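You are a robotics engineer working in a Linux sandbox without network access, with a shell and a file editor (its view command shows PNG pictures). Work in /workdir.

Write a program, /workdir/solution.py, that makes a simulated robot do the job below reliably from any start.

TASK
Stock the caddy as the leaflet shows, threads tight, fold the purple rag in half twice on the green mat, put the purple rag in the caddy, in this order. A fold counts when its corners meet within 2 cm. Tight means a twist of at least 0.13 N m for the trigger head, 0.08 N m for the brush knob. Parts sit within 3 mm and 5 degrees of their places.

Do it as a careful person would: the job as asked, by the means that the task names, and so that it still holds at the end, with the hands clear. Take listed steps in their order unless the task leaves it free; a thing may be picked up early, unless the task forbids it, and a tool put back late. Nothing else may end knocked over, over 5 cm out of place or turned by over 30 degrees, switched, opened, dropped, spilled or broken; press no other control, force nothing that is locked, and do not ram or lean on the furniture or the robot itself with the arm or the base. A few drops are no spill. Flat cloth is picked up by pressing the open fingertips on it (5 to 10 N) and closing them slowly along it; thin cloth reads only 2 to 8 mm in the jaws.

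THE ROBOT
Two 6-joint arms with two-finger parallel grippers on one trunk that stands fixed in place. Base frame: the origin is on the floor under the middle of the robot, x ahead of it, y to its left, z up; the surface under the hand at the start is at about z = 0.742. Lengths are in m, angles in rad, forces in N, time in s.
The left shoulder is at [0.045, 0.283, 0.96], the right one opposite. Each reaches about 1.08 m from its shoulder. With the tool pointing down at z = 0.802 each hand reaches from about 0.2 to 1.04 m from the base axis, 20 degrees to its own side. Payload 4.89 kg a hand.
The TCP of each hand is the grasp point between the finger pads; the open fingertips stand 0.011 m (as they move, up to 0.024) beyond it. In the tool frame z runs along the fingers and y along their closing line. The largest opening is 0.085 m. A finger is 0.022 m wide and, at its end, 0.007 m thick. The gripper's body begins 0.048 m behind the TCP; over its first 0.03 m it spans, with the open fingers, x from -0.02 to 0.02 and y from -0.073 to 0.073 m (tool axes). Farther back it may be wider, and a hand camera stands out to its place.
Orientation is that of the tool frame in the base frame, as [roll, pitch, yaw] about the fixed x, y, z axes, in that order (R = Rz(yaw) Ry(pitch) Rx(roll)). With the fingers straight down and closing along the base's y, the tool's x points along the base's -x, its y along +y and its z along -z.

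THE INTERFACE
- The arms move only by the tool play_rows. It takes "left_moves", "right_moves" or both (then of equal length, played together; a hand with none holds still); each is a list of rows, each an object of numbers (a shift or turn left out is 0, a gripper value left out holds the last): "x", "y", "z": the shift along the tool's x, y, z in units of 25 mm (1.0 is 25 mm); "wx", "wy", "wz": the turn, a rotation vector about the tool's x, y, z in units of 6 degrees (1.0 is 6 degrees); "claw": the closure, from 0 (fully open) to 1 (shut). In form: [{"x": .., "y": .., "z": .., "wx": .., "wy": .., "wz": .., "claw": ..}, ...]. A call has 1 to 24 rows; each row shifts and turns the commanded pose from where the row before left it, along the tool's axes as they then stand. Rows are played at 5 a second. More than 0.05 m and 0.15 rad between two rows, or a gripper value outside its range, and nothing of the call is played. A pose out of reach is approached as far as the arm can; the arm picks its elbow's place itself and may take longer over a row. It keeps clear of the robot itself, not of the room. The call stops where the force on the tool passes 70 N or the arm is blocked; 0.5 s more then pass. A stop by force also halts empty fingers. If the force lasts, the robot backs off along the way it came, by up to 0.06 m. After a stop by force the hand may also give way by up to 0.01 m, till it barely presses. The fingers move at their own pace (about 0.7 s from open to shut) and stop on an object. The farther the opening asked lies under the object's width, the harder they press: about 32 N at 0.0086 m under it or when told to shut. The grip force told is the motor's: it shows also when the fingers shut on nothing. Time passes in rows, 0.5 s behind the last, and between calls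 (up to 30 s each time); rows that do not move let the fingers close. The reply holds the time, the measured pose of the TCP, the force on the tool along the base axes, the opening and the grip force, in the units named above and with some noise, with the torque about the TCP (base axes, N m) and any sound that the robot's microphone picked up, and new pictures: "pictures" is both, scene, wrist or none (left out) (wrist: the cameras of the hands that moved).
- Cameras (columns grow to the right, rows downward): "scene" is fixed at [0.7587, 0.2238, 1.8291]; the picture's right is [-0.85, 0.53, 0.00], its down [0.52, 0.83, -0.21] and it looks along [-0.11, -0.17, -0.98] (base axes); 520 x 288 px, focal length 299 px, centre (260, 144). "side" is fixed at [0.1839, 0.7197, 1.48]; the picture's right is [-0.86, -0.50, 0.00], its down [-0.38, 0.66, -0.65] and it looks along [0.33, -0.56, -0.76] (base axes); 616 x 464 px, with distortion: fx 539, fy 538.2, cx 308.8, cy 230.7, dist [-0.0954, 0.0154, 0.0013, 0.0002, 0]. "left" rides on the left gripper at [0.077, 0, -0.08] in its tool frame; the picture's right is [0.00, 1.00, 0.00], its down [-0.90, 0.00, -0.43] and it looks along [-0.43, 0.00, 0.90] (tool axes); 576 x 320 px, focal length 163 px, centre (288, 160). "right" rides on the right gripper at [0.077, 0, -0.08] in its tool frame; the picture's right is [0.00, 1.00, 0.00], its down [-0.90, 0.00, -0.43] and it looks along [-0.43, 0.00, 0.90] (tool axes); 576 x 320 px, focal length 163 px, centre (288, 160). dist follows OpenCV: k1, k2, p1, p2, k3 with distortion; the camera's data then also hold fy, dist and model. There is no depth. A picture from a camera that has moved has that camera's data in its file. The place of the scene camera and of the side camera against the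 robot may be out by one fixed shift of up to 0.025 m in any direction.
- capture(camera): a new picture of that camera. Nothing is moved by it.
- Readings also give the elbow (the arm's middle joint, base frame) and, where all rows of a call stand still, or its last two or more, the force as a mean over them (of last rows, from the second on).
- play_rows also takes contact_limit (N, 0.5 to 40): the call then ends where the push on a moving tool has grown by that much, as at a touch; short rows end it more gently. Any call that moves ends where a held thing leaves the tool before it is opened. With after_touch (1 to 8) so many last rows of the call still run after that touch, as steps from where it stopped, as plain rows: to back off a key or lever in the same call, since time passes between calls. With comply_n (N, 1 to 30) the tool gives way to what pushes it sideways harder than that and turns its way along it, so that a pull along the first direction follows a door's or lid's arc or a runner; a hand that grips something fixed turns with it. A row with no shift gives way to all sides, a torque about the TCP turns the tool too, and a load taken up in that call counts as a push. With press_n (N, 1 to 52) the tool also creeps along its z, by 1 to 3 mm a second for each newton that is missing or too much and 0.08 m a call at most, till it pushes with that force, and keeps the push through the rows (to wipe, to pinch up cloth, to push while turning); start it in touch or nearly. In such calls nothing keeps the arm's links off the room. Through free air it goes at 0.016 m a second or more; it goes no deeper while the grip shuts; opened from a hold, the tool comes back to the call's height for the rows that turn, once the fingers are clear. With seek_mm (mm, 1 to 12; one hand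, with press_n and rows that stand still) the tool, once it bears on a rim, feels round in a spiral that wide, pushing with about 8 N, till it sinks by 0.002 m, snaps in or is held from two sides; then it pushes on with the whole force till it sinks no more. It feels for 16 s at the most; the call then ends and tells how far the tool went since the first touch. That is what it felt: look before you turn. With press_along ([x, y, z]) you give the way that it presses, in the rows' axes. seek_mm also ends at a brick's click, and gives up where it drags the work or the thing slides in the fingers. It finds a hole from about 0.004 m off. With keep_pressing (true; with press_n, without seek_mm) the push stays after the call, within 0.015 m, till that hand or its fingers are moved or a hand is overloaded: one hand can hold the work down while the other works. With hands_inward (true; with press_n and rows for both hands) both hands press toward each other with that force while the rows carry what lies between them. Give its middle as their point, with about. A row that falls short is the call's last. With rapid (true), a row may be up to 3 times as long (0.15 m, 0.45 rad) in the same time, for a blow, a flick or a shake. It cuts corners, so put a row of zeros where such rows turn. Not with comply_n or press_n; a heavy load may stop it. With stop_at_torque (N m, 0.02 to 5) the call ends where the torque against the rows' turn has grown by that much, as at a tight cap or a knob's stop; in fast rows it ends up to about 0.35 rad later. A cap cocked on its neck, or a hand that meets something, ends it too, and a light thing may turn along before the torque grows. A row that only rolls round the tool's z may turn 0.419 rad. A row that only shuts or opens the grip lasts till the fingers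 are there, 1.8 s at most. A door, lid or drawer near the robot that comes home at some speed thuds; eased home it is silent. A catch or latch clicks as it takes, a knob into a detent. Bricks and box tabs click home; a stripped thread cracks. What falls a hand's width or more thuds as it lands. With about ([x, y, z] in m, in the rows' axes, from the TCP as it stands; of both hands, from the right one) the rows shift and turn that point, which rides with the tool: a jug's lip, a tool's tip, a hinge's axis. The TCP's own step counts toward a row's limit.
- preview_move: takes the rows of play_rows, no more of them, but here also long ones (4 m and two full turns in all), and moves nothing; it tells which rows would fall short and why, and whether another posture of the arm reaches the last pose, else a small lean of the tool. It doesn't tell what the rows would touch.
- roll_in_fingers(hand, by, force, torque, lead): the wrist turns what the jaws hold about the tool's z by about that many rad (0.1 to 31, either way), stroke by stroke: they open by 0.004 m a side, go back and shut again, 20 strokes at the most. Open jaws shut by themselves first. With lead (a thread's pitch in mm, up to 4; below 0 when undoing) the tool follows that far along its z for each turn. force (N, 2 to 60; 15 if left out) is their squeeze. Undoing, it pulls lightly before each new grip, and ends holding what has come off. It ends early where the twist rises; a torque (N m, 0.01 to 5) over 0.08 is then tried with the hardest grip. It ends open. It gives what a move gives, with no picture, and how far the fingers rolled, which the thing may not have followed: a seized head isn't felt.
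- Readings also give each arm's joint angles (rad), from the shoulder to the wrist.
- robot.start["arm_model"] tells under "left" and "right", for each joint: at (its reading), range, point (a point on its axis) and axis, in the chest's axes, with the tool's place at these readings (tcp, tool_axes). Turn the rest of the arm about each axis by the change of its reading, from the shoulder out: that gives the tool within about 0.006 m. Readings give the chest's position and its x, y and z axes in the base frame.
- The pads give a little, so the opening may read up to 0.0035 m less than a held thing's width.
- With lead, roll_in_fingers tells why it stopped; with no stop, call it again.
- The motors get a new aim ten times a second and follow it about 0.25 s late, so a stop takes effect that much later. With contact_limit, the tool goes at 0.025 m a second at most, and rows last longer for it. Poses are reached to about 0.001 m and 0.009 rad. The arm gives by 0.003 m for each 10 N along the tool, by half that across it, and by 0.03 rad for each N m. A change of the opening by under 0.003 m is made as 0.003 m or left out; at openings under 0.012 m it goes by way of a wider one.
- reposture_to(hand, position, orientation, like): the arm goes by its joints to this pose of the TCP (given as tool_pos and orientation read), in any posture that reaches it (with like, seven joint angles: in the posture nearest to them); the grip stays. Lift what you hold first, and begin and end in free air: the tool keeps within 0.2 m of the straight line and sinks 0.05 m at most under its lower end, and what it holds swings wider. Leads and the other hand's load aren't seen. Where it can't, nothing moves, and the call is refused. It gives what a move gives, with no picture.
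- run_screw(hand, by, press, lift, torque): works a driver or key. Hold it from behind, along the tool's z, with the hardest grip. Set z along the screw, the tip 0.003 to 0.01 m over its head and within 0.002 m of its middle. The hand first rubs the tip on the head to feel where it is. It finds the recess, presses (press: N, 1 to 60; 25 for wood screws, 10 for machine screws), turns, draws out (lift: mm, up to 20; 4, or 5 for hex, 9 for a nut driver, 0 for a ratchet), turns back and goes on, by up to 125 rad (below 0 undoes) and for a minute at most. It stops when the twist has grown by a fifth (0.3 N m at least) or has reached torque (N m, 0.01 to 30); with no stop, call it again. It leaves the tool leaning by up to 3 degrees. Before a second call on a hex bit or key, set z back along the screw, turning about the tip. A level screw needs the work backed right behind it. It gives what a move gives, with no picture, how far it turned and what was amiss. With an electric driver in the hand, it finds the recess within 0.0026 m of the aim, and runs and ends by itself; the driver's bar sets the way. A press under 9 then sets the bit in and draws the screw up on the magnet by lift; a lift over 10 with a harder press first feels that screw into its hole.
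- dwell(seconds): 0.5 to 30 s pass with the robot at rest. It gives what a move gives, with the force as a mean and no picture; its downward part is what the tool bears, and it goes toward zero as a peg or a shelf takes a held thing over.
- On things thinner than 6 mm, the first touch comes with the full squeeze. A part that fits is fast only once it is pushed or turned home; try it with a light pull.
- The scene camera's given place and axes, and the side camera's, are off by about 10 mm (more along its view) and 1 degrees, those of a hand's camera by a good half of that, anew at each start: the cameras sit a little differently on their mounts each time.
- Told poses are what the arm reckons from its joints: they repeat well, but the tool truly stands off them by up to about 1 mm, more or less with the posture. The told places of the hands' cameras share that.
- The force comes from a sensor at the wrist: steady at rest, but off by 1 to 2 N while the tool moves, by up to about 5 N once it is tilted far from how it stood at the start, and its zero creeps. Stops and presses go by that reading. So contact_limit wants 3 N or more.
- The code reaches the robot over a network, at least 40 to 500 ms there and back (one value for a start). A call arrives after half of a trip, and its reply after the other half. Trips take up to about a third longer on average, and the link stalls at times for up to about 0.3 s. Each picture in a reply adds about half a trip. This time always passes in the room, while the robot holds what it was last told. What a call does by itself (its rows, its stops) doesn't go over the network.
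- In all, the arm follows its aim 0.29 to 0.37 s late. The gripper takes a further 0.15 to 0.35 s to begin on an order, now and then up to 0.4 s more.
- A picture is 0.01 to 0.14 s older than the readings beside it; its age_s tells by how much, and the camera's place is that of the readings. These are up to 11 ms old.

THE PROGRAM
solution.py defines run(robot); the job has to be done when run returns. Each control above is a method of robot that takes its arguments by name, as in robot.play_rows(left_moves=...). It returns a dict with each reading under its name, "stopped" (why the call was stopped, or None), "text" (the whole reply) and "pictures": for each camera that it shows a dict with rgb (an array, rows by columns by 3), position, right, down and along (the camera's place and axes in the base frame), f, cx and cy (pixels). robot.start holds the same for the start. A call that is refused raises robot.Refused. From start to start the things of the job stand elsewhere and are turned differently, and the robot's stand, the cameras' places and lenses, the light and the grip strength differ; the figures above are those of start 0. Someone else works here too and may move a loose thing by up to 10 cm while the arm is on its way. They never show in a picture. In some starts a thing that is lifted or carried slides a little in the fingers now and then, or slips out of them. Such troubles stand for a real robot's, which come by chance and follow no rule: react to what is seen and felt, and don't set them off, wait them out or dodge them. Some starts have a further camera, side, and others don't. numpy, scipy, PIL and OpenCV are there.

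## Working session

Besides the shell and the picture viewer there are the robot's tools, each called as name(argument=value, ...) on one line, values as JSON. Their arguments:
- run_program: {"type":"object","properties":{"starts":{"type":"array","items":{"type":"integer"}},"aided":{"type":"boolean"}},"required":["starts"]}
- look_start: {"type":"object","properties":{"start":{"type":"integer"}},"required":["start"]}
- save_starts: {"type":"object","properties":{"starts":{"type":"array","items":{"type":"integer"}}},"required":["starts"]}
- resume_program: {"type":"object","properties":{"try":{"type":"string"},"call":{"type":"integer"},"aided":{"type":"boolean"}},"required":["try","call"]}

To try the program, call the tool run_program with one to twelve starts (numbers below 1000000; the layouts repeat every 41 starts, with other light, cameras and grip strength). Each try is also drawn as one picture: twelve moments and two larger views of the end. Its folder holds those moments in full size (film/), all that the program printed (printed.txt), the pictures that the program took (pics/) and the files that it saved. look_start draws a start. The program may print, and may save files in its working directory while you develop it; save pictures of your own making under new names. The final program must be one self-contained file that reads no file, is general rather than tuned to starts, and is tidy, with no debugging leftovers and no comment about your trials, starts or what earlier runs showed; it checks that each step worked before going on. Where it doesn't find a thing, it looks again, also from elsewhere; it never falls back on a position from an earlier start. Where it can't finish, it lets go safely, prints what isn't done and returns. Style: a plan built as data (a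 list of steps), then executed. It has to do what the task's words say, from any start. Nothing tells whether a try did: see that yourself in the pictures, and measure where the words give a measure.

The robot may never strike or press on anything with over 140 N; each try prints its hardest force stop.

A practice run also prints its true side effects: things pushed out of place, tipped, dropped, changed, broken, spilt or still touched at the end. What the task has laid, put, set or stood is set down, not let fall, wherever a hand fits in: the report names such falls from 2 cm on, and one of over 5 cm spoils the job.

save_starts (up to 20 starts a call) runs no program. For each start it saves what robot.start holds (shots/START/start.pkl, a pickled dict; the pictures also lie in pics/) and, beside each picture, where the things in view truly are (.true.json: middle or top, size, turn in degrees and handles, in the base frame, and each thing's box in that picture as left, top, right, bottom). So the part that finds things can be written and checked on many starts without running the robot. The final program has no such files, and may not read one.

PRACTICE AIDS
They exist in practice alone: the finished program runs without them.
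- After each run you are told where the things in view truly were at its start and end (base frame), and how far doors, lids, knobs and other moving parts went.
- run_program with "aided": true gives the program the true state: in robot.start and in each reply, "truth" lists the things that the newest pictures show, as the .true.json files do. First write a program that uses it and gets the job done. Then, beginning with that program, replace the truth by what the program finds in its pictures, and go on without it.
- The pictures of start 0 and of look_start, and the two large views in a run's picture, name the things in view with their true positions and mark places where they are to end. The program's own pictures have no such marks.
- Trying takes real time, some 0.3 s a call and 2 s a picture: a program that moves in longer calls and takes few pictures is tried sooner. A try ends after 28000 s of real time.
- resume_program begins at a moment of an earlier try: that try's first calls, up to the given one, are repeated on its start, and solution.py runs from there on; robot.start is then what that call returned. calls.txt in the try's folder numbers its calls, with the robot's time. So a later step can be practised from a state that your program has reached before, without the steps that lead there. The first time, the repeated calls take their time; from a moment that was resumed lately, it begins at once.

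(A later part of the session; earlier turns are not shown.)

```bash
cd /workdir; cat src/70_cloth.py
```

```text
# ---------------------------------------------------------------- handling cloth

FINGERTIPS = 0.024
LEANS = np.radians(sorted(range(-30, 31, 5), key=abs))
HALF_TURNS = (0.0, math.pi)
ANY_TURN = (*HALF_TURNS, math.pi / 2, -math.pi / 2)


def tips(point, facing, wrist=UP):
    """The pose of the fingertips at a point, with the camera looking along facing and the wrist in this direction from them."""
    return Pose(point, swing(UP, unit(wrist)) @ fingers_down(bearing(facing)))


@dataclass
class Gesture:
    """A way for the fingertips of one hand, as tool poses, and how awkward it is.

    All along it the hand is turned about the fingers by the same twist.
    """
    cost: float
    arm: Arm
    twist: float
    poses: list


class ClothRoom(Room):
    """The room round the hands once nothing stands on the mat but the known things, and the rag as last seen."""

    def __init__(self, bench):
        super().__init__(bench)
        self.rag = bench.rag
        self.clutter = self.clutter[MAT.depth(self.mat.local(self.clutter) * [1, 1, 0]) > 0.015]

    def poised(self, arm, tip, opening, earlier):
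        """The tool with its fingertips at this pose, leaning about the closing line as little as reach and room allow: (lean, pose).

        Leaning fingers take the cloth with their lower corner, so the first of the earlier leans tells where they hold it.
        """
        for lean in LEANS:
            corner = np.clip(0.04 * (*earlier, lean)[0], -0.009, 0.009)
            pose = tip @ Pose(R=turn([0, lean, 0])) @ Pose([corner, 0, -FINGERTIPS])
            lowest = min(pose(solid.vertices)[:, 2].min() for solid in gripper_shape(opening).solids[4:])
            if arm.kin.reaches(pose, 0.012) and self.admits(arm, pose, 0.03) and lowest > TABLE + 0.025:
                known, clutter = self.gaps(pose.raised(0.005), opening)
                if known.min() > 0.004 and clutter.min() > 0:
                    return lean, pose
        return math.inf, None

    def gestures(self, arm, way, opening, twists=HALF_TURNS, layers=0):
        """The gestures by which this arm can go this way; with layers, it begins by taking so many at the rag's edge."""
        found = []
        for twist in twists:
            first, *further = (tip @ Pose(R=yawed(twist)) for tip in way)
            leans, poses = [], []
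            for tip in (self.rag.bite(first, opening, layers) if layers else first, *further):
                lean, pose = self.poised(arm, tip, opening, leans)
                if not pose or poses and abs(arm.kin.solve(pose)[1] - arm.kin.solve(poses[-1])[1]) > math.pi:
                    break
                leans.append(lean), poses.append(pose)
            else:
                cost = 2 * abs(leans[0]) + np.abs(leans).max() + 0.15 * (twist != 0) + 0.4 * abs(math.sin(twist))
                found.append(Gesture(cost, arm, twist, poses))
        return found

    def together(self, ways, opening, twists=HALF_TURNS, layers=0):
        """The easiest gestures for these ways, one for each arm, that keep the hands apart; None if there are none."""
        def apart(a, b):
            hand = gripper_shape(opening)
            return all(hand.depth(p.local(q(hand.surface[::3]))).min() > 0.03 for p, q in zip(a.poses, b.poses))

        choices = itertools.product(*(self.gestures(arm, way, opening, twists, layers) for arm, way in ways.items()))
        choices = sorted(choices, key=awkwardness)
        return next((choice for choice in choices if len(choice) == 1 or apart(*choice)), None)


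def awkwardness(gestures):
    return sum(gesture.cost for gesture in gestures) if gestures else math.inf


def perform(body, gestures, first=0, last=None, step=0.02):
    """Go through a stretch of these gestures together."""
    if not body.move({gesture.arm: gesture.poses[first:last] for gesture in gestures}, step=step):
        raise Trouble(f"a hand was stopped with the rag ({body.readings['stopped']})")


def gather(arm, goal, force):
    """Come down at this pose, press the open fingertips on the cloth, and close them slowly along it."""
    arm.move(goal.raised(0.024), goal.raised(-0.008), step=0.004, contact_limit=4)
    for _ in range(3):
        openings = np.linspace(arm.opening, 0, 2 + int(arm.opening / 0.0055))[1:]
        rows = [{"x": 0.0}] * 2 + [{"claw": float(1 - opening / FULL_OPENING)} for opening in (*openings, 0, 0)]
        if arm.play(rows, press_n=force, press_along=(-arm.pose.R[2]).tolist()):
            break
    trace("pinch", arm, goal)  #D


def pinch(body, gestures, opening, force=7, least=0.0012, middle=None):
    """Take the cloth where these gestures begin; given the rag's middle, fingers that miss try again farther in."""
    goals, claw = {gesture.arm: gesture.poses[0] for gesture in gestures}, 1 - opening / FULL_OPENING
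    body.park(*(arm for arm in body.arms if arm not in goals))
    body.play({arm: [{"claw": claw}] for arm in goals})
    body.travel({arm: goal.raised(0.028) for arm, goal in goals.items()})
    for arm, goal in goals.items():
        gather(arm, goal, force)
        if arm.opening < least and middle is not None:
            inward = unit(goal.R[:, 1] * [1, 1, 0]) * np.sign(goal.local(middle)[1])
            goal = goal.turned(swing(goal.R[:, 1], unit(goal.R[:, 1] * [1, 1, 0])), goal.p).shifted(0.017 * inward)
            arm.move(arm.pose.raised(0.028), goal.raised(0.028))
            arm.set_opening(opening)
            gather(arm, goal, force + 3)
        if arm.opening < least:
            release(body, list(goals), opening)
            raise Trouble(f"the {arm.side} hand didn't get hold of the rag")
        arm.load = Load("rag", 0.0006)


def release(body, arms, opening):
    """Open these hands, and draw the fingers back along themselves."""
    for arm in arms:
        arm.load = None
    body.play({arm: [{"claw": 1 - opening / FULL_OPENING}] for arm in arms})
    body.move({arm: [arm.kin.pulled_in(arm.pose.shifted(-0.05 * arm.pose.axis))] for arm in arms}, step=0.015)


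def laying(place, side):
    """The way of the hand that holds the hanging rag by its left (side 1) or right (-1) corner, and lays it down along a place's x."""
    return [place @ tips(np.array([ahead, 0.125 * side, height]), -(side or 1) * LEFT)
            for ahead, height in ((-0.155, 0.31), (-0.175, 0.275), (-0.135, 0.25), (-0.007, 0.131), (0.12, 0.012))]


def drape(bench, arm):
    """Lay the rag out on the mat from wherever one hand holds it; a second hand lets go first."""
    body, other = bench.body, bench.body.other(arm)
    if other.load:
        release(body, [other], 0.03)
    if arm.pose.p[2] > TABLE + 0.07:
        body.park(other)
        way = laying(work_place(bench), 0)
        gestures = ClothRoom(bench).together({arm: [way[0].raised(0.06), *way[2:]]}, 0.035, ANY_TURN)
        if gestures:
            arm.travel(gestures[0].poses[0])
            perform(body, gestures)
        else:
            arm.move(arm.pose.at_height(TABLE + 0.04), step=0.005, contact_limit=5)
    release(body, [arm], 0.035)


def work_place(bench):
    """The place and turn on the mat at which the rag is easiest to lay out and to fold."""
    room, body, (width, length) = ClothRoom(bench), bench.body, RAG_SIDES
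    rated = [(9.0, bench.mat.shifted(-0.28 * LEFT))]
    for yaw, aside in itertools.product(np.radians([0, 20, 40]), np.arange(-0.28, -0.03, 0.02)):
        if yaw and min(cost for cost, _ in rated) < 0.3 + yaw:
            break
        nearest = MAT.vertices[:, 0].min() + 0.012 + (length * math.cos(yaw) + width * math.sin(yaw)) / 2
        place = bench.mat @ Pose([max(nearest, min(0.64 - bench.mat.p[0], 0.03)), aside, 0], yawed(yaw))
        flat, halved = (Outline(place(oblong(share * length + 0.016, width, 0, ((share - 1) * length / 2, 0)))) for share in (1, 0.5))
        free = np.linalg.norm(np.maximum(abs(place.local(room.known))[:, :2] - [length / 2, width / 2], 0), axis=1).min()
        if free > 0.02 and MAT.depth(bench.mat.local(flat.points)).max() < MM:
            cost = awkwardness(room.together({body.left: laying(place, 1)[::2], body.right: laying(place, -1)[::2]}, 0.035))
            for fold, room.rag in ((FIRST_FOLD, flat), (SECOND_FOLD, halved)):
                cost += awkwardness(fold.choose(room, body, -place.R[:, 0])[0])
            rated.append((cost + 0.005 / free + 0.2 * abs(place.p[1]) + yaw / 2, place))
    return min(rated, key=lambda item: item[0])[1]


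def lies_folded(bench, rag, times):
    """Whether the rag lies flat on the mat or, if it has been folded so many times, with its layers edge on edge."""
    if times > len(bench.folds) or MAT.depth(bench.mat.local(rag.points)).max() > 0.012:
        return False
    if not times:
        return any(rag.measures(AHEAD, size, 0.014, (0.014, 0.014)) for size in (RAG_SIDES, RAG_SIDES[::-1]))
    toward, size = bench.folds[times - 1]
    return rag.measures(toward, size, 0.012, (0.011, 0.013))


class RagStep:
    """A step with the rag; after a trouble it begins with empty hands, and with the caddy seen afresh."""

    def recover(self, bench):
        free_hands(bench)
        bench.see_caddy(bench.things[caddy].middle)


class Spread(RagStep):
    """Lay the rag out flat: take both ends of one side, let it hang, pull that side taut, and draw it down over the mat."""
    opening = 0.045

    def __str__(self):
        return "spread the rag on the mat"

    def do(self, bench):
        rag, bench.folds = look_at_rag(bench), []
        for _ in range(3):
            room = ClothRoom(bench)
            if lies_folded(bench, rag, 0) and FIRST_FOLD.choose(room, bench.body, -AHEAD)[0]:
                return
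            place = work_place(bench)
            gestures = self.choose(bench, room, rag, place)
            trace("spread", place.p, place.yaw, gestures)  #D
            if gestures:
                self.lay_out(bench, gestures, rag, place.R[:, 1])
            elif not self.draw_near(bench, room, rag, bench.mat([-0.13, bench.mat.local(place.p)[1] - 0.03, 0])):
                self.shake_out(bench, room, rag)
            bench.rag = Outline(place(oblong(*RAG_SIDES, 0)))
            rag = look_at_rag(bench)
        if not lies_folded(bench, rag, 0):
            raise Trouble("the rag doesn't lie flat")

    def choose(self, bench, room, rag, place):
        """The gestures for the likeliest side that both hands can get at; grips that were tried before count against it."""
        rated, left = [], place.R[:, 1]
        for likelihood, ends in sorted(rag.hems(), key=lambda hem: -hem[0])[:5]:
            ends.sort(key=lambda end: -end[0] @ (LEFT + 0.3 * AHEAD))
            ways = {}
            for arm, side, (point, along) in zip(bench.body.arms, (1, -1), ends):
                lay = laying(place, side)
                hang = lay[0].shifted(-side * 0.025 * left)
                halfway = tips((point + hang.p) / 2 + 0.07 * UP, along - 1.05 * side * left)
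                ways[arm] = [tips(point, along), tips(point + 0.05 * UP, along), halfway, hang, *lay]
            gestures = room.together(ways, self.opening, ANY_TURN, 1)
            tried = sum(norm(miss.p - point) < 0.04 for miss in bench.misses for point, _ in ends)
            rated += [(likelihood - 0.4 * awkwardness(gestures) - 0.2 * tried, gestures)] if gestures else []
            trace("   hem %.2f" % likelihood, ends[0][0][:2], ends[1][0][:2], awkwardness(gestures), tried)  #D
        rating, gestures = max(rated, key=lambda item: item[0], default=(0, None))
        return gestures if rating > 2.2 else None

    def lay_out(self, bench, gestures, rag, left):
        body = bench.body
        bench.misses += [gesture.poses[0] for gesture in gestures]
        pinch(body, gestures, self.opening, middle=rag.middle)
        perform(body, gestures, 1, 2)
        perform(body, gestures, 2, 4, step=0.03)
        body.play({arm: [{"x": 0.0}] * 3 for arm in body.arms})
        body.move({arm: [arm.pose.shifted(side * 0.06 * left)] for arm, side in zip(body.arms, (1, -1))}, step=0.004, contact_limit=3)
        for gesture, side in zip(gestures, (1, -1)):
            slack = (gesture.arm.pose.p - gesture.poses[4].p) @ left - side * 0.003
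            gesture.poses = [gesture.arm.kin.pulled_in(pose.shifted(slack * left)) for pose in gesture.poses]
            trace("   slack", round(slack * 1000))  #D
        perform(body, gestures, 5)
        release(body, body.arms, 0.034)

    def draw_near(self, bench, room, rag, goal):
        """Slide a rag that lies on the mat far from the goal there, by its nearer half; tells whether it did."""
        start = rag.middle + 0.025 * unit(goal - rag.middle)
        if norm(start - goal) < 0.11 or floor_under(start, bench.others()) > TABLE:
            return False
        way = [tips(point, np.cross(UP, goal - start)) for point in (start, start + 0.015 * UP, goal + 0.012 * UP)]
        gestures = min((room.together({arm: way}, 0.05, ANY_TURN) for arm in bench.body.arms), key=awkwardness)
        if gestures:
            pinch(bench.body, gestures, 0.05, middle=rag.middle)
            perform(bench.body, gestures, 1)
            release(bench.body, [gestures[0].arm], 0.05)
        return bool(gestures)

    def shake_out(self, bench, room, rag):
        """Lift the rag by one hand, near its edge, and lay it down anew."""
        random = np.random.default_rng(len(bench.misses))
        for point in sorted(rag.points[::15], key=lambda point: random.normal(0, 0.02) - norm(point - rag.middle)):
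            inward = unit(rag.middle - point)
            point = (point + 0.025 * inward) * [1, 1, 0] + UP * floor_under(point, bench.others())
            way = [tips(point + height * UP, inward) for height in (0, 0.06, 0.15)]
            gestures = min((room.together({arm: way}, self.opening, ANY_TURN, 1) for arm in bench.body.arms), key=awkwardness)
            if gestures:
                bench.misses.append(gestures[0].poses[0])
                pinch(bench.body, gestures, self.opening, middle=rag.middle)
                perform(bench.body, gestures, 1)
                return drape(bench, gestures[0].arm)
        raise Trouble("no hand can get at the rag")


@dataclass
class Fold(RagStep):
    """A fold in half: the first by both hands toward the robot, the second by one hand across it.

    The fingers take the edge this far from its free corner, with one of them just outside it. They let go short of the
    other edge and a little above it, since the cloth unrolls from them.
    """
    number: int
    opening: float
    inset: float
    short: float
    above: float
    let_go: float

    def __str__(self):
        return f"fold the rag the {('first', 'second')[self.number - 1]} time"

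    def spot(self, rag, edge, side, inside):
        """A point by the corner between the edge and the side that face these directions."""
        return rag.corner(edge, side) - edge * inside - side * self.inset

    def arc(self, start, end, toward, side, lean):
        return [tips(start + (end - start) * (1 - math.cos(math.pi * t)) / 2 + UP * (0.085 * math.sin(math.pi * t) + self.above * t),
                     -side, UP + toward * math.tan(lean * t)) for t in np.linspace(0, 1, 13)]

    def choose(self, room, body, front):
        """The easiest gestures for this fold, its direction, and the side at which each hand works."""
        rated, rag, left = [], room.rag, np.cross(room.rag.axis(front), UP)
        if self.number == 1:
            options = [(toward, {body.left: np.cross(toward, UP), body.right: np.cross(UP, toward)}, 1 - toward @ front)
                       for toward in rag.axes if toward @ front > 0.5]
        else:
            options = [(toward, {arm: rag.axis(front)}, 0.3 * (toward @ left < 0) + 0.05 * (arm is body.left))
                       for toward in (left, -left) for arm in body.arms]
        for lean, (toward, sides, extra) in itertools.product((0.6, 0.45, 0.3), options):
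            extra += 0.6 - lean
            if all(cost > extra for cost, *_ in rated):
                ways = {arm: self.arc(self.spot(rag, -toward, side, 0.013), self.spot(rag, toward, side, self.short), toward, side, lean)
                        for arm, side in sides.items()}
                gestures = room.together(ways, self.opening, layers=self.number)
                rated.append((awkwardness(gestures) + extra, gestures, toward, sides))
        return min(rated, key=lambda item: item[0])[1:]

    def dragged(self, bench, rag, toward, sides):
        """How far the pinch has dragged the corners that the hands aim at, as seen from the way there."""
        now, across, drags = rag_outline(bench, [arm.look() for arm in sides], LAYER * self.number), np.cross(UP, toward), []
        for side in sides.values():
            before = rag.corner(toward, side)
            near = now.points[np.linalg.norm(now.points - before, axis=1) < 0.06] if now else []
            drags.append(Outline(near).corner(toward, side) - before if len(near) > 20 else -toward * self.opening / 2)
            trace("drag", drags[-1] @ toward, drags[-1] @ across, before + drags[-1])  #D
        aside = across * np.clip(np.mean(drags, 0) @ across, -0.015, 0.015)
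        return [toward * np.clip(drag @ toward, -0.03, 0.005) + aside for drag in drags]

    def do(self, bench):
        """Fold; after a trouble the fingers take a deeper bite."""
        more = 0.007 * (bench.troubles[str(self)] % 3)
        replace(self, opening=self.opening + more, short=self.short + more).fold(bench)

    def fold(self, bench):
        body, rag = bench.body, look_at_rag(bench, self.number)
        if not lies_folded(bench, rag, self.number - 1):
            raise Undone("the rag no longer lies ready")
        gestures, toward, sides = self.choose(ClothRoom(bench), body, bench.folds[0][0] if self.number > 1 else -AHEAD)
        trace("fold", toward, gestures)  #D
        if not gestures:
            raise Undone("the hands can't get at the rag's edge")
        bench.folds[self.number - 1:] = [(toward, rag.spans(toward).mean(1) * [0.5, 1])]
        pinch(body, gestures, self.opening)
        perform(body, gestures, 1, 7)
        for gesture, drag in zip(gestures, self.dragged(bench, rag, toward, sides)):
            gesture.poses[7:] = [pose.shifted(drag * min(1.0, (i + 1) / 4)) for i, pose in enumerate(gesture.poses[7:])]
        perform(body, gestures, 7)
        release(body, list(sides), self.let_go)
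        bench.rag = Outline(rag.points + toward * RAG_SIDES.mean() / 4)
        if not lies_folded(bench, look_at_rag(bench, 2 ** self.number), self.number):
            raise Trouble("the corners don't meet")


FIRST_FOLD = Fold(1, opening=0.035, inset=0.012, short=0.03, above=0.014, let_go=0.025)
SECOND_FOLD = Fold(2, opening=0.043, inset=0.05, short=0.035, above=0.022, let_go=0.025)


@dataclass
class Stow(RagStep):
    """Carry the folded rag by all its open edges, and lay it in the tray, which has this middle and size in the caddy."""
    middle: tuple
    size: tuple

    def __str__(self):
        return "put the rag in the caddy"

    def ways(self, bench, rag, turned):
        """The ways to take the rag up, and to lay it down with its open edges facing this direction."""
        front, edge = (rag.axis(toward) for toward, _ in bench.folds)
        start = rag.corner(edge, front) - 0.03 * front - 0.026 * edge
        taking = [tips(start - back * edge + height * UP, -front, UP + lean * edge) for back, height, lean in ((0, 0, 0), (0.03, 0.1, 0.21), (0.06, 0.19, 0.21))]
        spin = swing(edge, turned) if edge @ turned > -0.99 else yawed(bearing(turned) - bearing(edge))
        end = bench.things[caddy].pose(self.middle) + 0.037 * turned + 0.043 * spin @ front
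        laying_in = [Pose(end - back * turned + height * UP, spin @ taking[-1].R) for back, height in ((0.11, 0.19), (0.11, 0.125), (0.07, 0.09), (0, 0.016))]
        return taking, laying_in

    def choose(self, bench, rag):
        room, rated = ClothRoom(bench), []
        for arm, quarter in itertools.product(bench.body.arms, range(4)):
            turned = heading(bench.things[caddy].pose.yaw + quarter * math.pi / 2)
            taking, laying_in = self.ways(bench, rag, turned)
            for twist in HALF_TURNS:
                gestures = room.gestures(arm, taking, 0.063, [twist], 4) + room.gestures(arm, laying_in, 0.05, [twist])
                if len(gestures) == 2:
                    rolls = [arm.kin.solve(gesture.poses[0])[1] for gesture in gestures]
                    gap = min(next(room.gaps(pose, 0.05))[2:].min() for pose in gestures[1].poses)
                    rated.append((awkwardness(gestures) + 0.05 * abs(rolls[1] - rolls[0]) - 20 * gap + 0.5 * (quarter == 3), gestures))
        if not rated:
            raise Undone("no hand can carry the rag from there to the caddy")
        return min(rated, key=lambda item: item[0])[1]

    def holds_rag(self, bench):
        """Look into the caddy, and tell whether the rag lies folded in its tray."""
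        views = bench.see_caddy(bench.things[caddy].pose(self.middle))
        rag = rag_outline(bench, views, self.middle[2] + 3 * LAYER)
        bench.rag = rag or bench.rag
        trace("rag", rag)  #D
        inside = rag and (abs(bench.things[caddy].pose.local(rag.points) - self.middle)[:, :2] < np.array(self.size) / 2 + 0.006).all()
        return bool(inside) and rag.measures(AHEAD, [RAG_SIDES.mean() / 2] * 2, 0.03, (0.04, 0.04), 0.85)

    def do(self, bench):
        if self.holds_rag(bench):
            return
        body, rag = bench.body, look_at_rag(bench, 4)
        if not lies_folded(bench, rag, 2):
            raise Undone("the rag no longer lies folded")
        taking, laying_in = self.choose(bench, rag)
        trace("stow", [taking, laying_in])  #D
        arm, known = taking.arm, bench.things[caddy].pose
        pinch(body, [taking], 0.063, force=12, least=0.004)
        perform(body, [taking], 1)
        arm.load.hang = 0.15
        arm.travel(arm.kin.pulled_in(arm.aloft(laying_in.poses[0])))
        if bench.caddy_moved(arm.look()):
            moved = bench.things[caddy].pose @ known.inverse()
            laying_in.poses = [arm.kin.pulled_in(moved @ pose) for pose in laying_in.poses]
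            arm.travel(arm.kin.pulled_in(arm.aloft(laying_in.poses[0])))
        perform(body, [laying_in])
        release(body, [arm], 0.05)
        if not self.holds_rag(bench):
            raise Trouble("the rag doesn't lie folded in the caddy")
```

```bash
cd /workdir; cat src/00_head.py src/10_geometry.py src/20_arm.py
```

```text
"""Stock the chair-kit caddy as its leaflet shows, then fold the rag and put it in.

The hand cameras do the seeing: they calibrate themselves on the mat and the caddy,
and every part is found by fitting its shape to the edges in several pictures.
Each grasp is planned against what was seen, and each step is checked afterwards.
"""
import functools
import itertools
import math
from collections import Counter
from dataclasses import dataclass, replace, field

import cv2
import numpy as np
from scipy import ndimage
from scipy.spatial import ConvexHull, cKDTree
from scipy.spatial.transform import Rotation

SIDES = ("left", "right")
UP = np.array([0.0, 0.0, 1.0])
MM = 0.001
TABLE = 0.742


class Trouble(Exception):
    """A step went wrong in a way that a new attempt may put right."""


class Undone(Trouble):
    """What the step before had done no longer holds."""


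# ---------------------------------------------------------------- geometry

def unit(v):
    v = np.asarray(v, float)
    return v / np.maximum(np.linalg.norm(v, axis=-1, keepdims=True), 1e-12)


def norm(v):
    return float(np.linalg.norm(v))


def wrap(angle, period=2 * math.pi):
    return (angle + period / 2) % period - period / 2


def turn(vector):
    """The rotation matrix of a rotation vector."""
    return cv2.Rodrigues(np.asarray(vector, float))[0]


def turn_vector(matrix):
    return Rotation.from_matrix(matrix).as_rotvec()


def yawed(angle):
    c, s = math.cos(angle), math.sin(angle)
    return np.array([[c, -s, 0.0], [s, c, 0.0], [0.0, 0.0, 1.0]])


def swing(a, b):
    """The least rotation that takes direction a to direction b."""
    axis = np.cross(a, b)
    return turn(unit(axis) * math.atan2(norm(axis), np.dot(a, b)))


def heading(angle):
    return np.array([math.cos(angle), math.sin(angle), 0.0])


def bearing(v):
    return math.atan2(v[1], v[0])


def plan_grid(xs, ys, z):
    return np.stack(np.meshgrid(xs, ys, [z], indexing="ij"), -1)[:, :, 0]


def fingers_down(yaw=0.0):
    """Tool axes with the fingers down and the camera looking toward this bearing."""
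    return yawed(yaw) @ np.diag([-1.0, 1.0, -1.0])


class Pose:
    """A place and an orientation; a @ b composes, a(points) maps points."""

    def __init__(self, p=(0, 0, 0), R=None):
        self.p = np.array(p, float)
        self.R = np.eye(3) if R is None else np.array(R, float)

    def __matmul__(self, other):
        return Pose(self(other.p), self.R @ other.R)

    def __call__(self, points):
        return np.asarray(points, float) @ self.R.T + self.p

    def local(self, points):
        return (np.asarray(points, float) - self.p) @ self.R

    def inverse(self):
        return Pose(-self.R.T @ self.p, self.R.T)

    def shifted(self, by):
        return Pose(self.p + by, self.R)

    def raised(self, by):
        return self.shifted(UP * by)

    def at_height(self, z):
        return self.raised(z - self.p[2])

    def turned(self, R, about):
        """This pose after a rotation (base axes) about a point."""
        return Pose(about + R @ (self.p - about), R @ self.R)

    @property
    def axis(self):
        return self.R[:, 2]

    @property
    def yaw(self):
        return bearing(self.R[:, 0])

    @property
    def tilt(self):
        return math.acos(np.clip(self.R[2, 2], -1, 1))


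# ---------------------------------------------------------------- arms

FULL_OPENING = 0.085
ROW_SHIFT, ROW_TURN = 0.025, math.radians(6)
MAX_ROWS = 24
WRIST_RANGE = 2.9
LIMB_RADIUS = 0.075
CRUISE = TABLE + 0.21
MIRROR = np.diag([1.0, -1.0, 1.0])


def finger_reach(opening):
    """How far the fingertips stand beyond the TCP at this opening."""
    return float(np.interp(opening, [0, 0.017, 0.038, 0.059, 0.085], [0.024, 0.0243, 0.0227, 0.0189, 0.0107]))


class Kinematics:
    """The elbow-up posture of one arm, with lengths taken from the robot's own model."""

    def __init__(self, start, side):
        model = start["arm_model"][side]
        self.flip = np.eye(3) if side == "left" else MIRROR
        point = (np.array(model["point"]) + start["chest position"]) @ self.flip
        tcp = (np.array(model["tcp"]) + start["chest position"]) @ self.flip
        across = np.array(model["axis"][1]) @ self.flip
        along_wrist = np.array(model["axis"][5]) @ self.flip

        def in_plane(v):
            return norm(v - across * (v @ across))

        centre = point[5] + along_wrist * ((point[6] - point[5]) @ along_wrist)
        self.base = point[0]
        self.upper, self.fore = in_plane(point[3] - point[1]), in_plane(point[4] - point[3])
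        self.link, self.hand = in_plane(centre - point[4]), norm(tcp - centre)
        self.offset = abs((centre - self.base) @ across)
        self.shoulder = self.base @ self.flip

    def solve(self, pose):
        """(reach to spare, wrist roll, wrist bend, points along the arm) for a TCP pose."""
        z, x = self.flip @ pose.R[:, 2], self.flip @ pose.R[:, 0]
        centre = self.flip @ pose.p - self.hand * z
        v = centre - self.base
        pan = -bearing(v) - math.asin(min(1.0, self.offset / math.hypot(v[0], v[1])))
        across, out = np.array([math.sin(pan), math.cos(pan), 0.0]), heading(-pan)
        link = unit(np.cross(z, across))
        wrist = v - self.link * link
        r, h = wrist @ out, wrist[2]
        span = math.hypot(r, h)
        cosine = (self.upper ** 2 + span ** 2 - self.fore ** 2) / (2 * self.upper * span)
        rise = math.atan2(h, r) + math.acos(np.clip(cosine, -1, 1))
        elbow = self.base + self.upper * (math.cos(rise) * out + math.sin(rise) * UP)
        roll = math.atan2(np.cross(-link, x) @ -z, -link @ x)
        points = np.array([elbow, self.base + r * out + h * UP, self.base + wrist, centre]) @ self.flip
        spare = min(self.upper + self.fore - span, span - 0.16)
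        return spare, roll, math.asin(np.clip(z @ across, -1, 1)), points

    def limbs(self, pose):
        """Points along the arm, from the shoulder to the wrist."""
        joints = np.vstack([self.shoulder, self.solve(pose)[3]])
        return np.vstack([np.linspace(a, b, 2 + int(norm(b - a) / 0.05))[1:] for a, b in zip(joints, joints[1:])])

    def reaches(self, pose, spare=0.006):
        left, roll, bend, _ = self.solve(pose)
        return left > spare and abs(roll) < WRIST_RANGE and abs(bend) < 1.2

    def pulled_in(self, pose, spare=0.008):
        """The pose, drawn toward the shoulder as far as it must be to lie within reach."""
        outward = unit((pose.p - self.shoulder) * [1, 1, 0])
        for _ in range(3 if norm((pose.p - self.shoulder)[:2]) > 0.45 else 0):
            pose = pose.shifted(-outward * max(0.0, spare - self.solve(pose)[0]))
        return pose

    def upright(self, point, roll):
        """The pose with the fingers down at this point, or as near as can be, and the wrist rolled this far."""
        pose = self.pulled_in(Pose(point, fingers_down()), 0.012)
        rolls = {yaw: self.solve(Pose(pose.p, fingers_down(yaw)))[1] for yaw in np.radians(np.arange(-180, 180, 5))}
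        return Pose(pose.p, fingers_down(min(rolls, key=lambda yaw: abs(rolls[yaw] - roll))))


@dataclass
class Load:
    """What a hand holds, and the least opening that shows it is still there.

    A rigid part also has its kind, its pose in the tool frame, and the pose from which it was taken; cloth hangs down.
    """
    name: str
    least: float
    kind: "Kind" = None
    pose: Pose = None
    origin: Pose = None
    hang: float = 0.0

    @property
    def points(self):
        return self.pose(self.kind.shape.vertices) if self.kind else np.array([[0, 0, self.hang]])


class Arm:
    """One arm: its latest readings, and rows that take its tool from pose to pose."""

    def __init__(self, body, side):
        self.body, self.side = body, side
        self.kin = Kinematics(body.robot.start, side)
        self.mount, self.cast = Pose(), (MAT_TINT, 4.5)
        self.load = None

    def reading(self, name):
        return self.body.readings[f"{self.side}_{name}"]

    @property
    def pose(self):
        return Pose(self.reading("tool_pos"), Rotation.from_euler("xyz", self.reading("orientation")).as_matrix())

    @property
    def opening(self):
        return self.reading("width")

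    @property
    def force(self):
        return np.array(self.reading("contact_force"))

    @property
    def moment(self):
        return np.array(self.reading("moment"))

    @property
    def held(self):
        """The pose of the part in the hand."""
        return self.pose @ self.load.pose

    def holding(self, pose):
        """The pose of the tool that puts the part in the hand at this pose."""
        return pose @ self.load.pose.inverse()

    @property
    def roll(self):
        return self.kin.solve(self.pose)[1]

    def look(self):
        return View(self.body.call("capture", camera=self.side)["pictures"][self.side], self)

    def between(self, a, b):
        """Poses from a to b as a function of 0..1, rolling the way the wrist's range allows."""
        lean = swing(a.axis, b.axis)
        lean_vector, twist = turn_vector(lean), turn_vector((lean @ a.R).T @ b.R)[2]

        def path(t, roll):
            return Pose(a.p + t * (b.p - a.p), turn(lean_vector * t) @ a.R @ yawed(roll * t))

        rolls = np.unwrap([self.kin.solve(path(t, twist))[1] for t in np.linspace(0, 1, 5)])
        if abs(rolls[-1]) > math.pi:
            twist -= math.copysign(2 * math.pi, twist)
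        return (lambda t: path(t, twist)), math.hypot(norm(lean_vector), twist)

    def rows(self, poses, start=None):
        """The rows that step through these poses."""
        rows, last = [], start or self.pose
        for pose in poses:
            step = last.inverse() @ pose
            values = [*(step.p / ROW_SHIFT), *(turn_vector(step.R) / ROW_TURN)]
            rows.append(dict(zip(("x", "y", "z", "wx", "wy", "wz"), map(float, values))))
            last = pose
        return rows

    def play(self, rows, **options):
        return self.body.play({self: rows}, **options)

    def move(self, *poses, **options):
        """Go through these poses; tells whether the arm got there without a stop."""
        return self.body.move({self: poses}, **options)

    def aloft(self, pose):
        """The pose, raised till the wrist, the hand and its load pass over everything on the table."""
        points = gripper_shape(self.opening).vertices
        if self.load:
            points = np.vstack([points, self.load.points])
        lowest = min(pose(points)[:, 2].min(), self.kin.solve(pose)[3][1:, 2].min() - LIMB_RADIUS)
        return pose.raised(max(0.0, CRUISE - lowest))

    def route(self, goal):
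        """Poses that lead up, across and down to the goal."""
        start, stride = self.pose, 0.038
        path, angle = self.between(start, goal)
        count = math.ceil(max(norm(goal.p - start.p) / stride, angle / 0.13, 1))
        level = [self.aloft(path(t)) for t in np.linspace(0, 1, count + 1)]
        up, down = ([end.at_height(z) for z in np.arange(end.p[2], top.p[2], stride)[1:]]
                    for end, top in ((start, level[0]), (goal, level[-1])))
        return [self.kin.pulled_in(pose) for pose in up + level + down[::-1]] + [goal]

    def travel(self, goal):
        self.body.travel({self: goal})

    def shift(self, by, **options):
        return self.move(self.pose.shifted(by), **options)

    def rest(self, rows=2, **options):
        return self.play([{"x": 0.0}] * rows, **options)

    def set_opening(self, opening):
        self.play([{"claw": float(np.clip(1 - opening / FULL_OPENING, 0, 1))}])


class Body:
    """Both arms, and the calls that move them."""

    def __init__(self, robot):
        self.robot, self.readings = robot, dict(robot.start)
        self.left, self.right = self.arms = [Arm(self, side) for side in SIDES]

    def other(self, arm):
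        return self.right if arm is self.left else self.left

    def call(self, name, **arguments):
        try:
            reply = getattr(self.robot, name)(**arguments)
        except self.robot.Refused as refusal:
            raise Trouble(f"the robot refused a move ({refusal})") from None
        self.readings.update(reply)
        return reply

    def play(self, rows, **options):
        """Play the rows of one arm or of both; tells whether they all ran."""
        for first in range(0, max(map(len, rows.values())), MAX_ROWS):
            moves = {f"{arm.side}_moves": part[first:first + MAX_ROWS] for arm, part in rows.items()}
            stopped = self.call("play_rows", **moves, **options)["stopped"]
            for arm in rows:
                if arm.load and (arm.opening < arm.load.least or f"({arm.side} hand): the held thing left" in (stopped or "")):
                    load, arm.load = arm.load, None
                    raise Trouble(f"the {load.name} slipped from the {arm.side} hand")
            if stopped:
                return False
        return True

    def move(self, routes, step=0.045, spin=0.14, **options):
        """Take each arm through its poses, leg by leg together, by at most step and spin a row."""
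        poses = {arm: [arm.pose] for arm in routes}
        for leg in range(max(map(len, routes.values()))):
            paths, count = {}, 1
            for arm, route in routes.items():
                a, b = poses[arm][-1], route[min(leg, len(route) - 1)]
                paths[arm], angle = arm.between(a, b)
                count = max(count, math.ceil(norm(b.p - a.p) / step), math.ceil(angle / spin))
            for arm, path in paths.items():
                poses[arm] += [path((i + 1) / count) for i in range(count)]
        return self.play({arm: arm.rows(way[1:]) for arm, way in poses.items()}, **options)

    def travel(self, goals):
        """Take these arms over everything to their goals; cloth that slides off an empty hand only makes them pause."""
        for _ in range(3):
            if self.move({arm: arm.route(goal) for arm, goal in goals.items()}):
                return
            if "the held thing left" not in self.readings["stopped"]:
                break
        raise Trouble(f"an arm was stopped on its way ({self.readings['stopped']})")

    def park(self, *arms):
        """Take these arms out of the way, unless they are already."""
        goals = {arm: Pose([0.36, 0.56, 1.05] @ arm.kin.flip, fingers_down()) for arm in arms}
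        if any(norm(arm.pose.p - goal.p) > 0.01 for arm, goal in goals.items()):
            self.travel(goals)

    def nearest(self, point):
        return min(self.arms, key=lambda arm: norm(point - arm.kin.shoulder))
```

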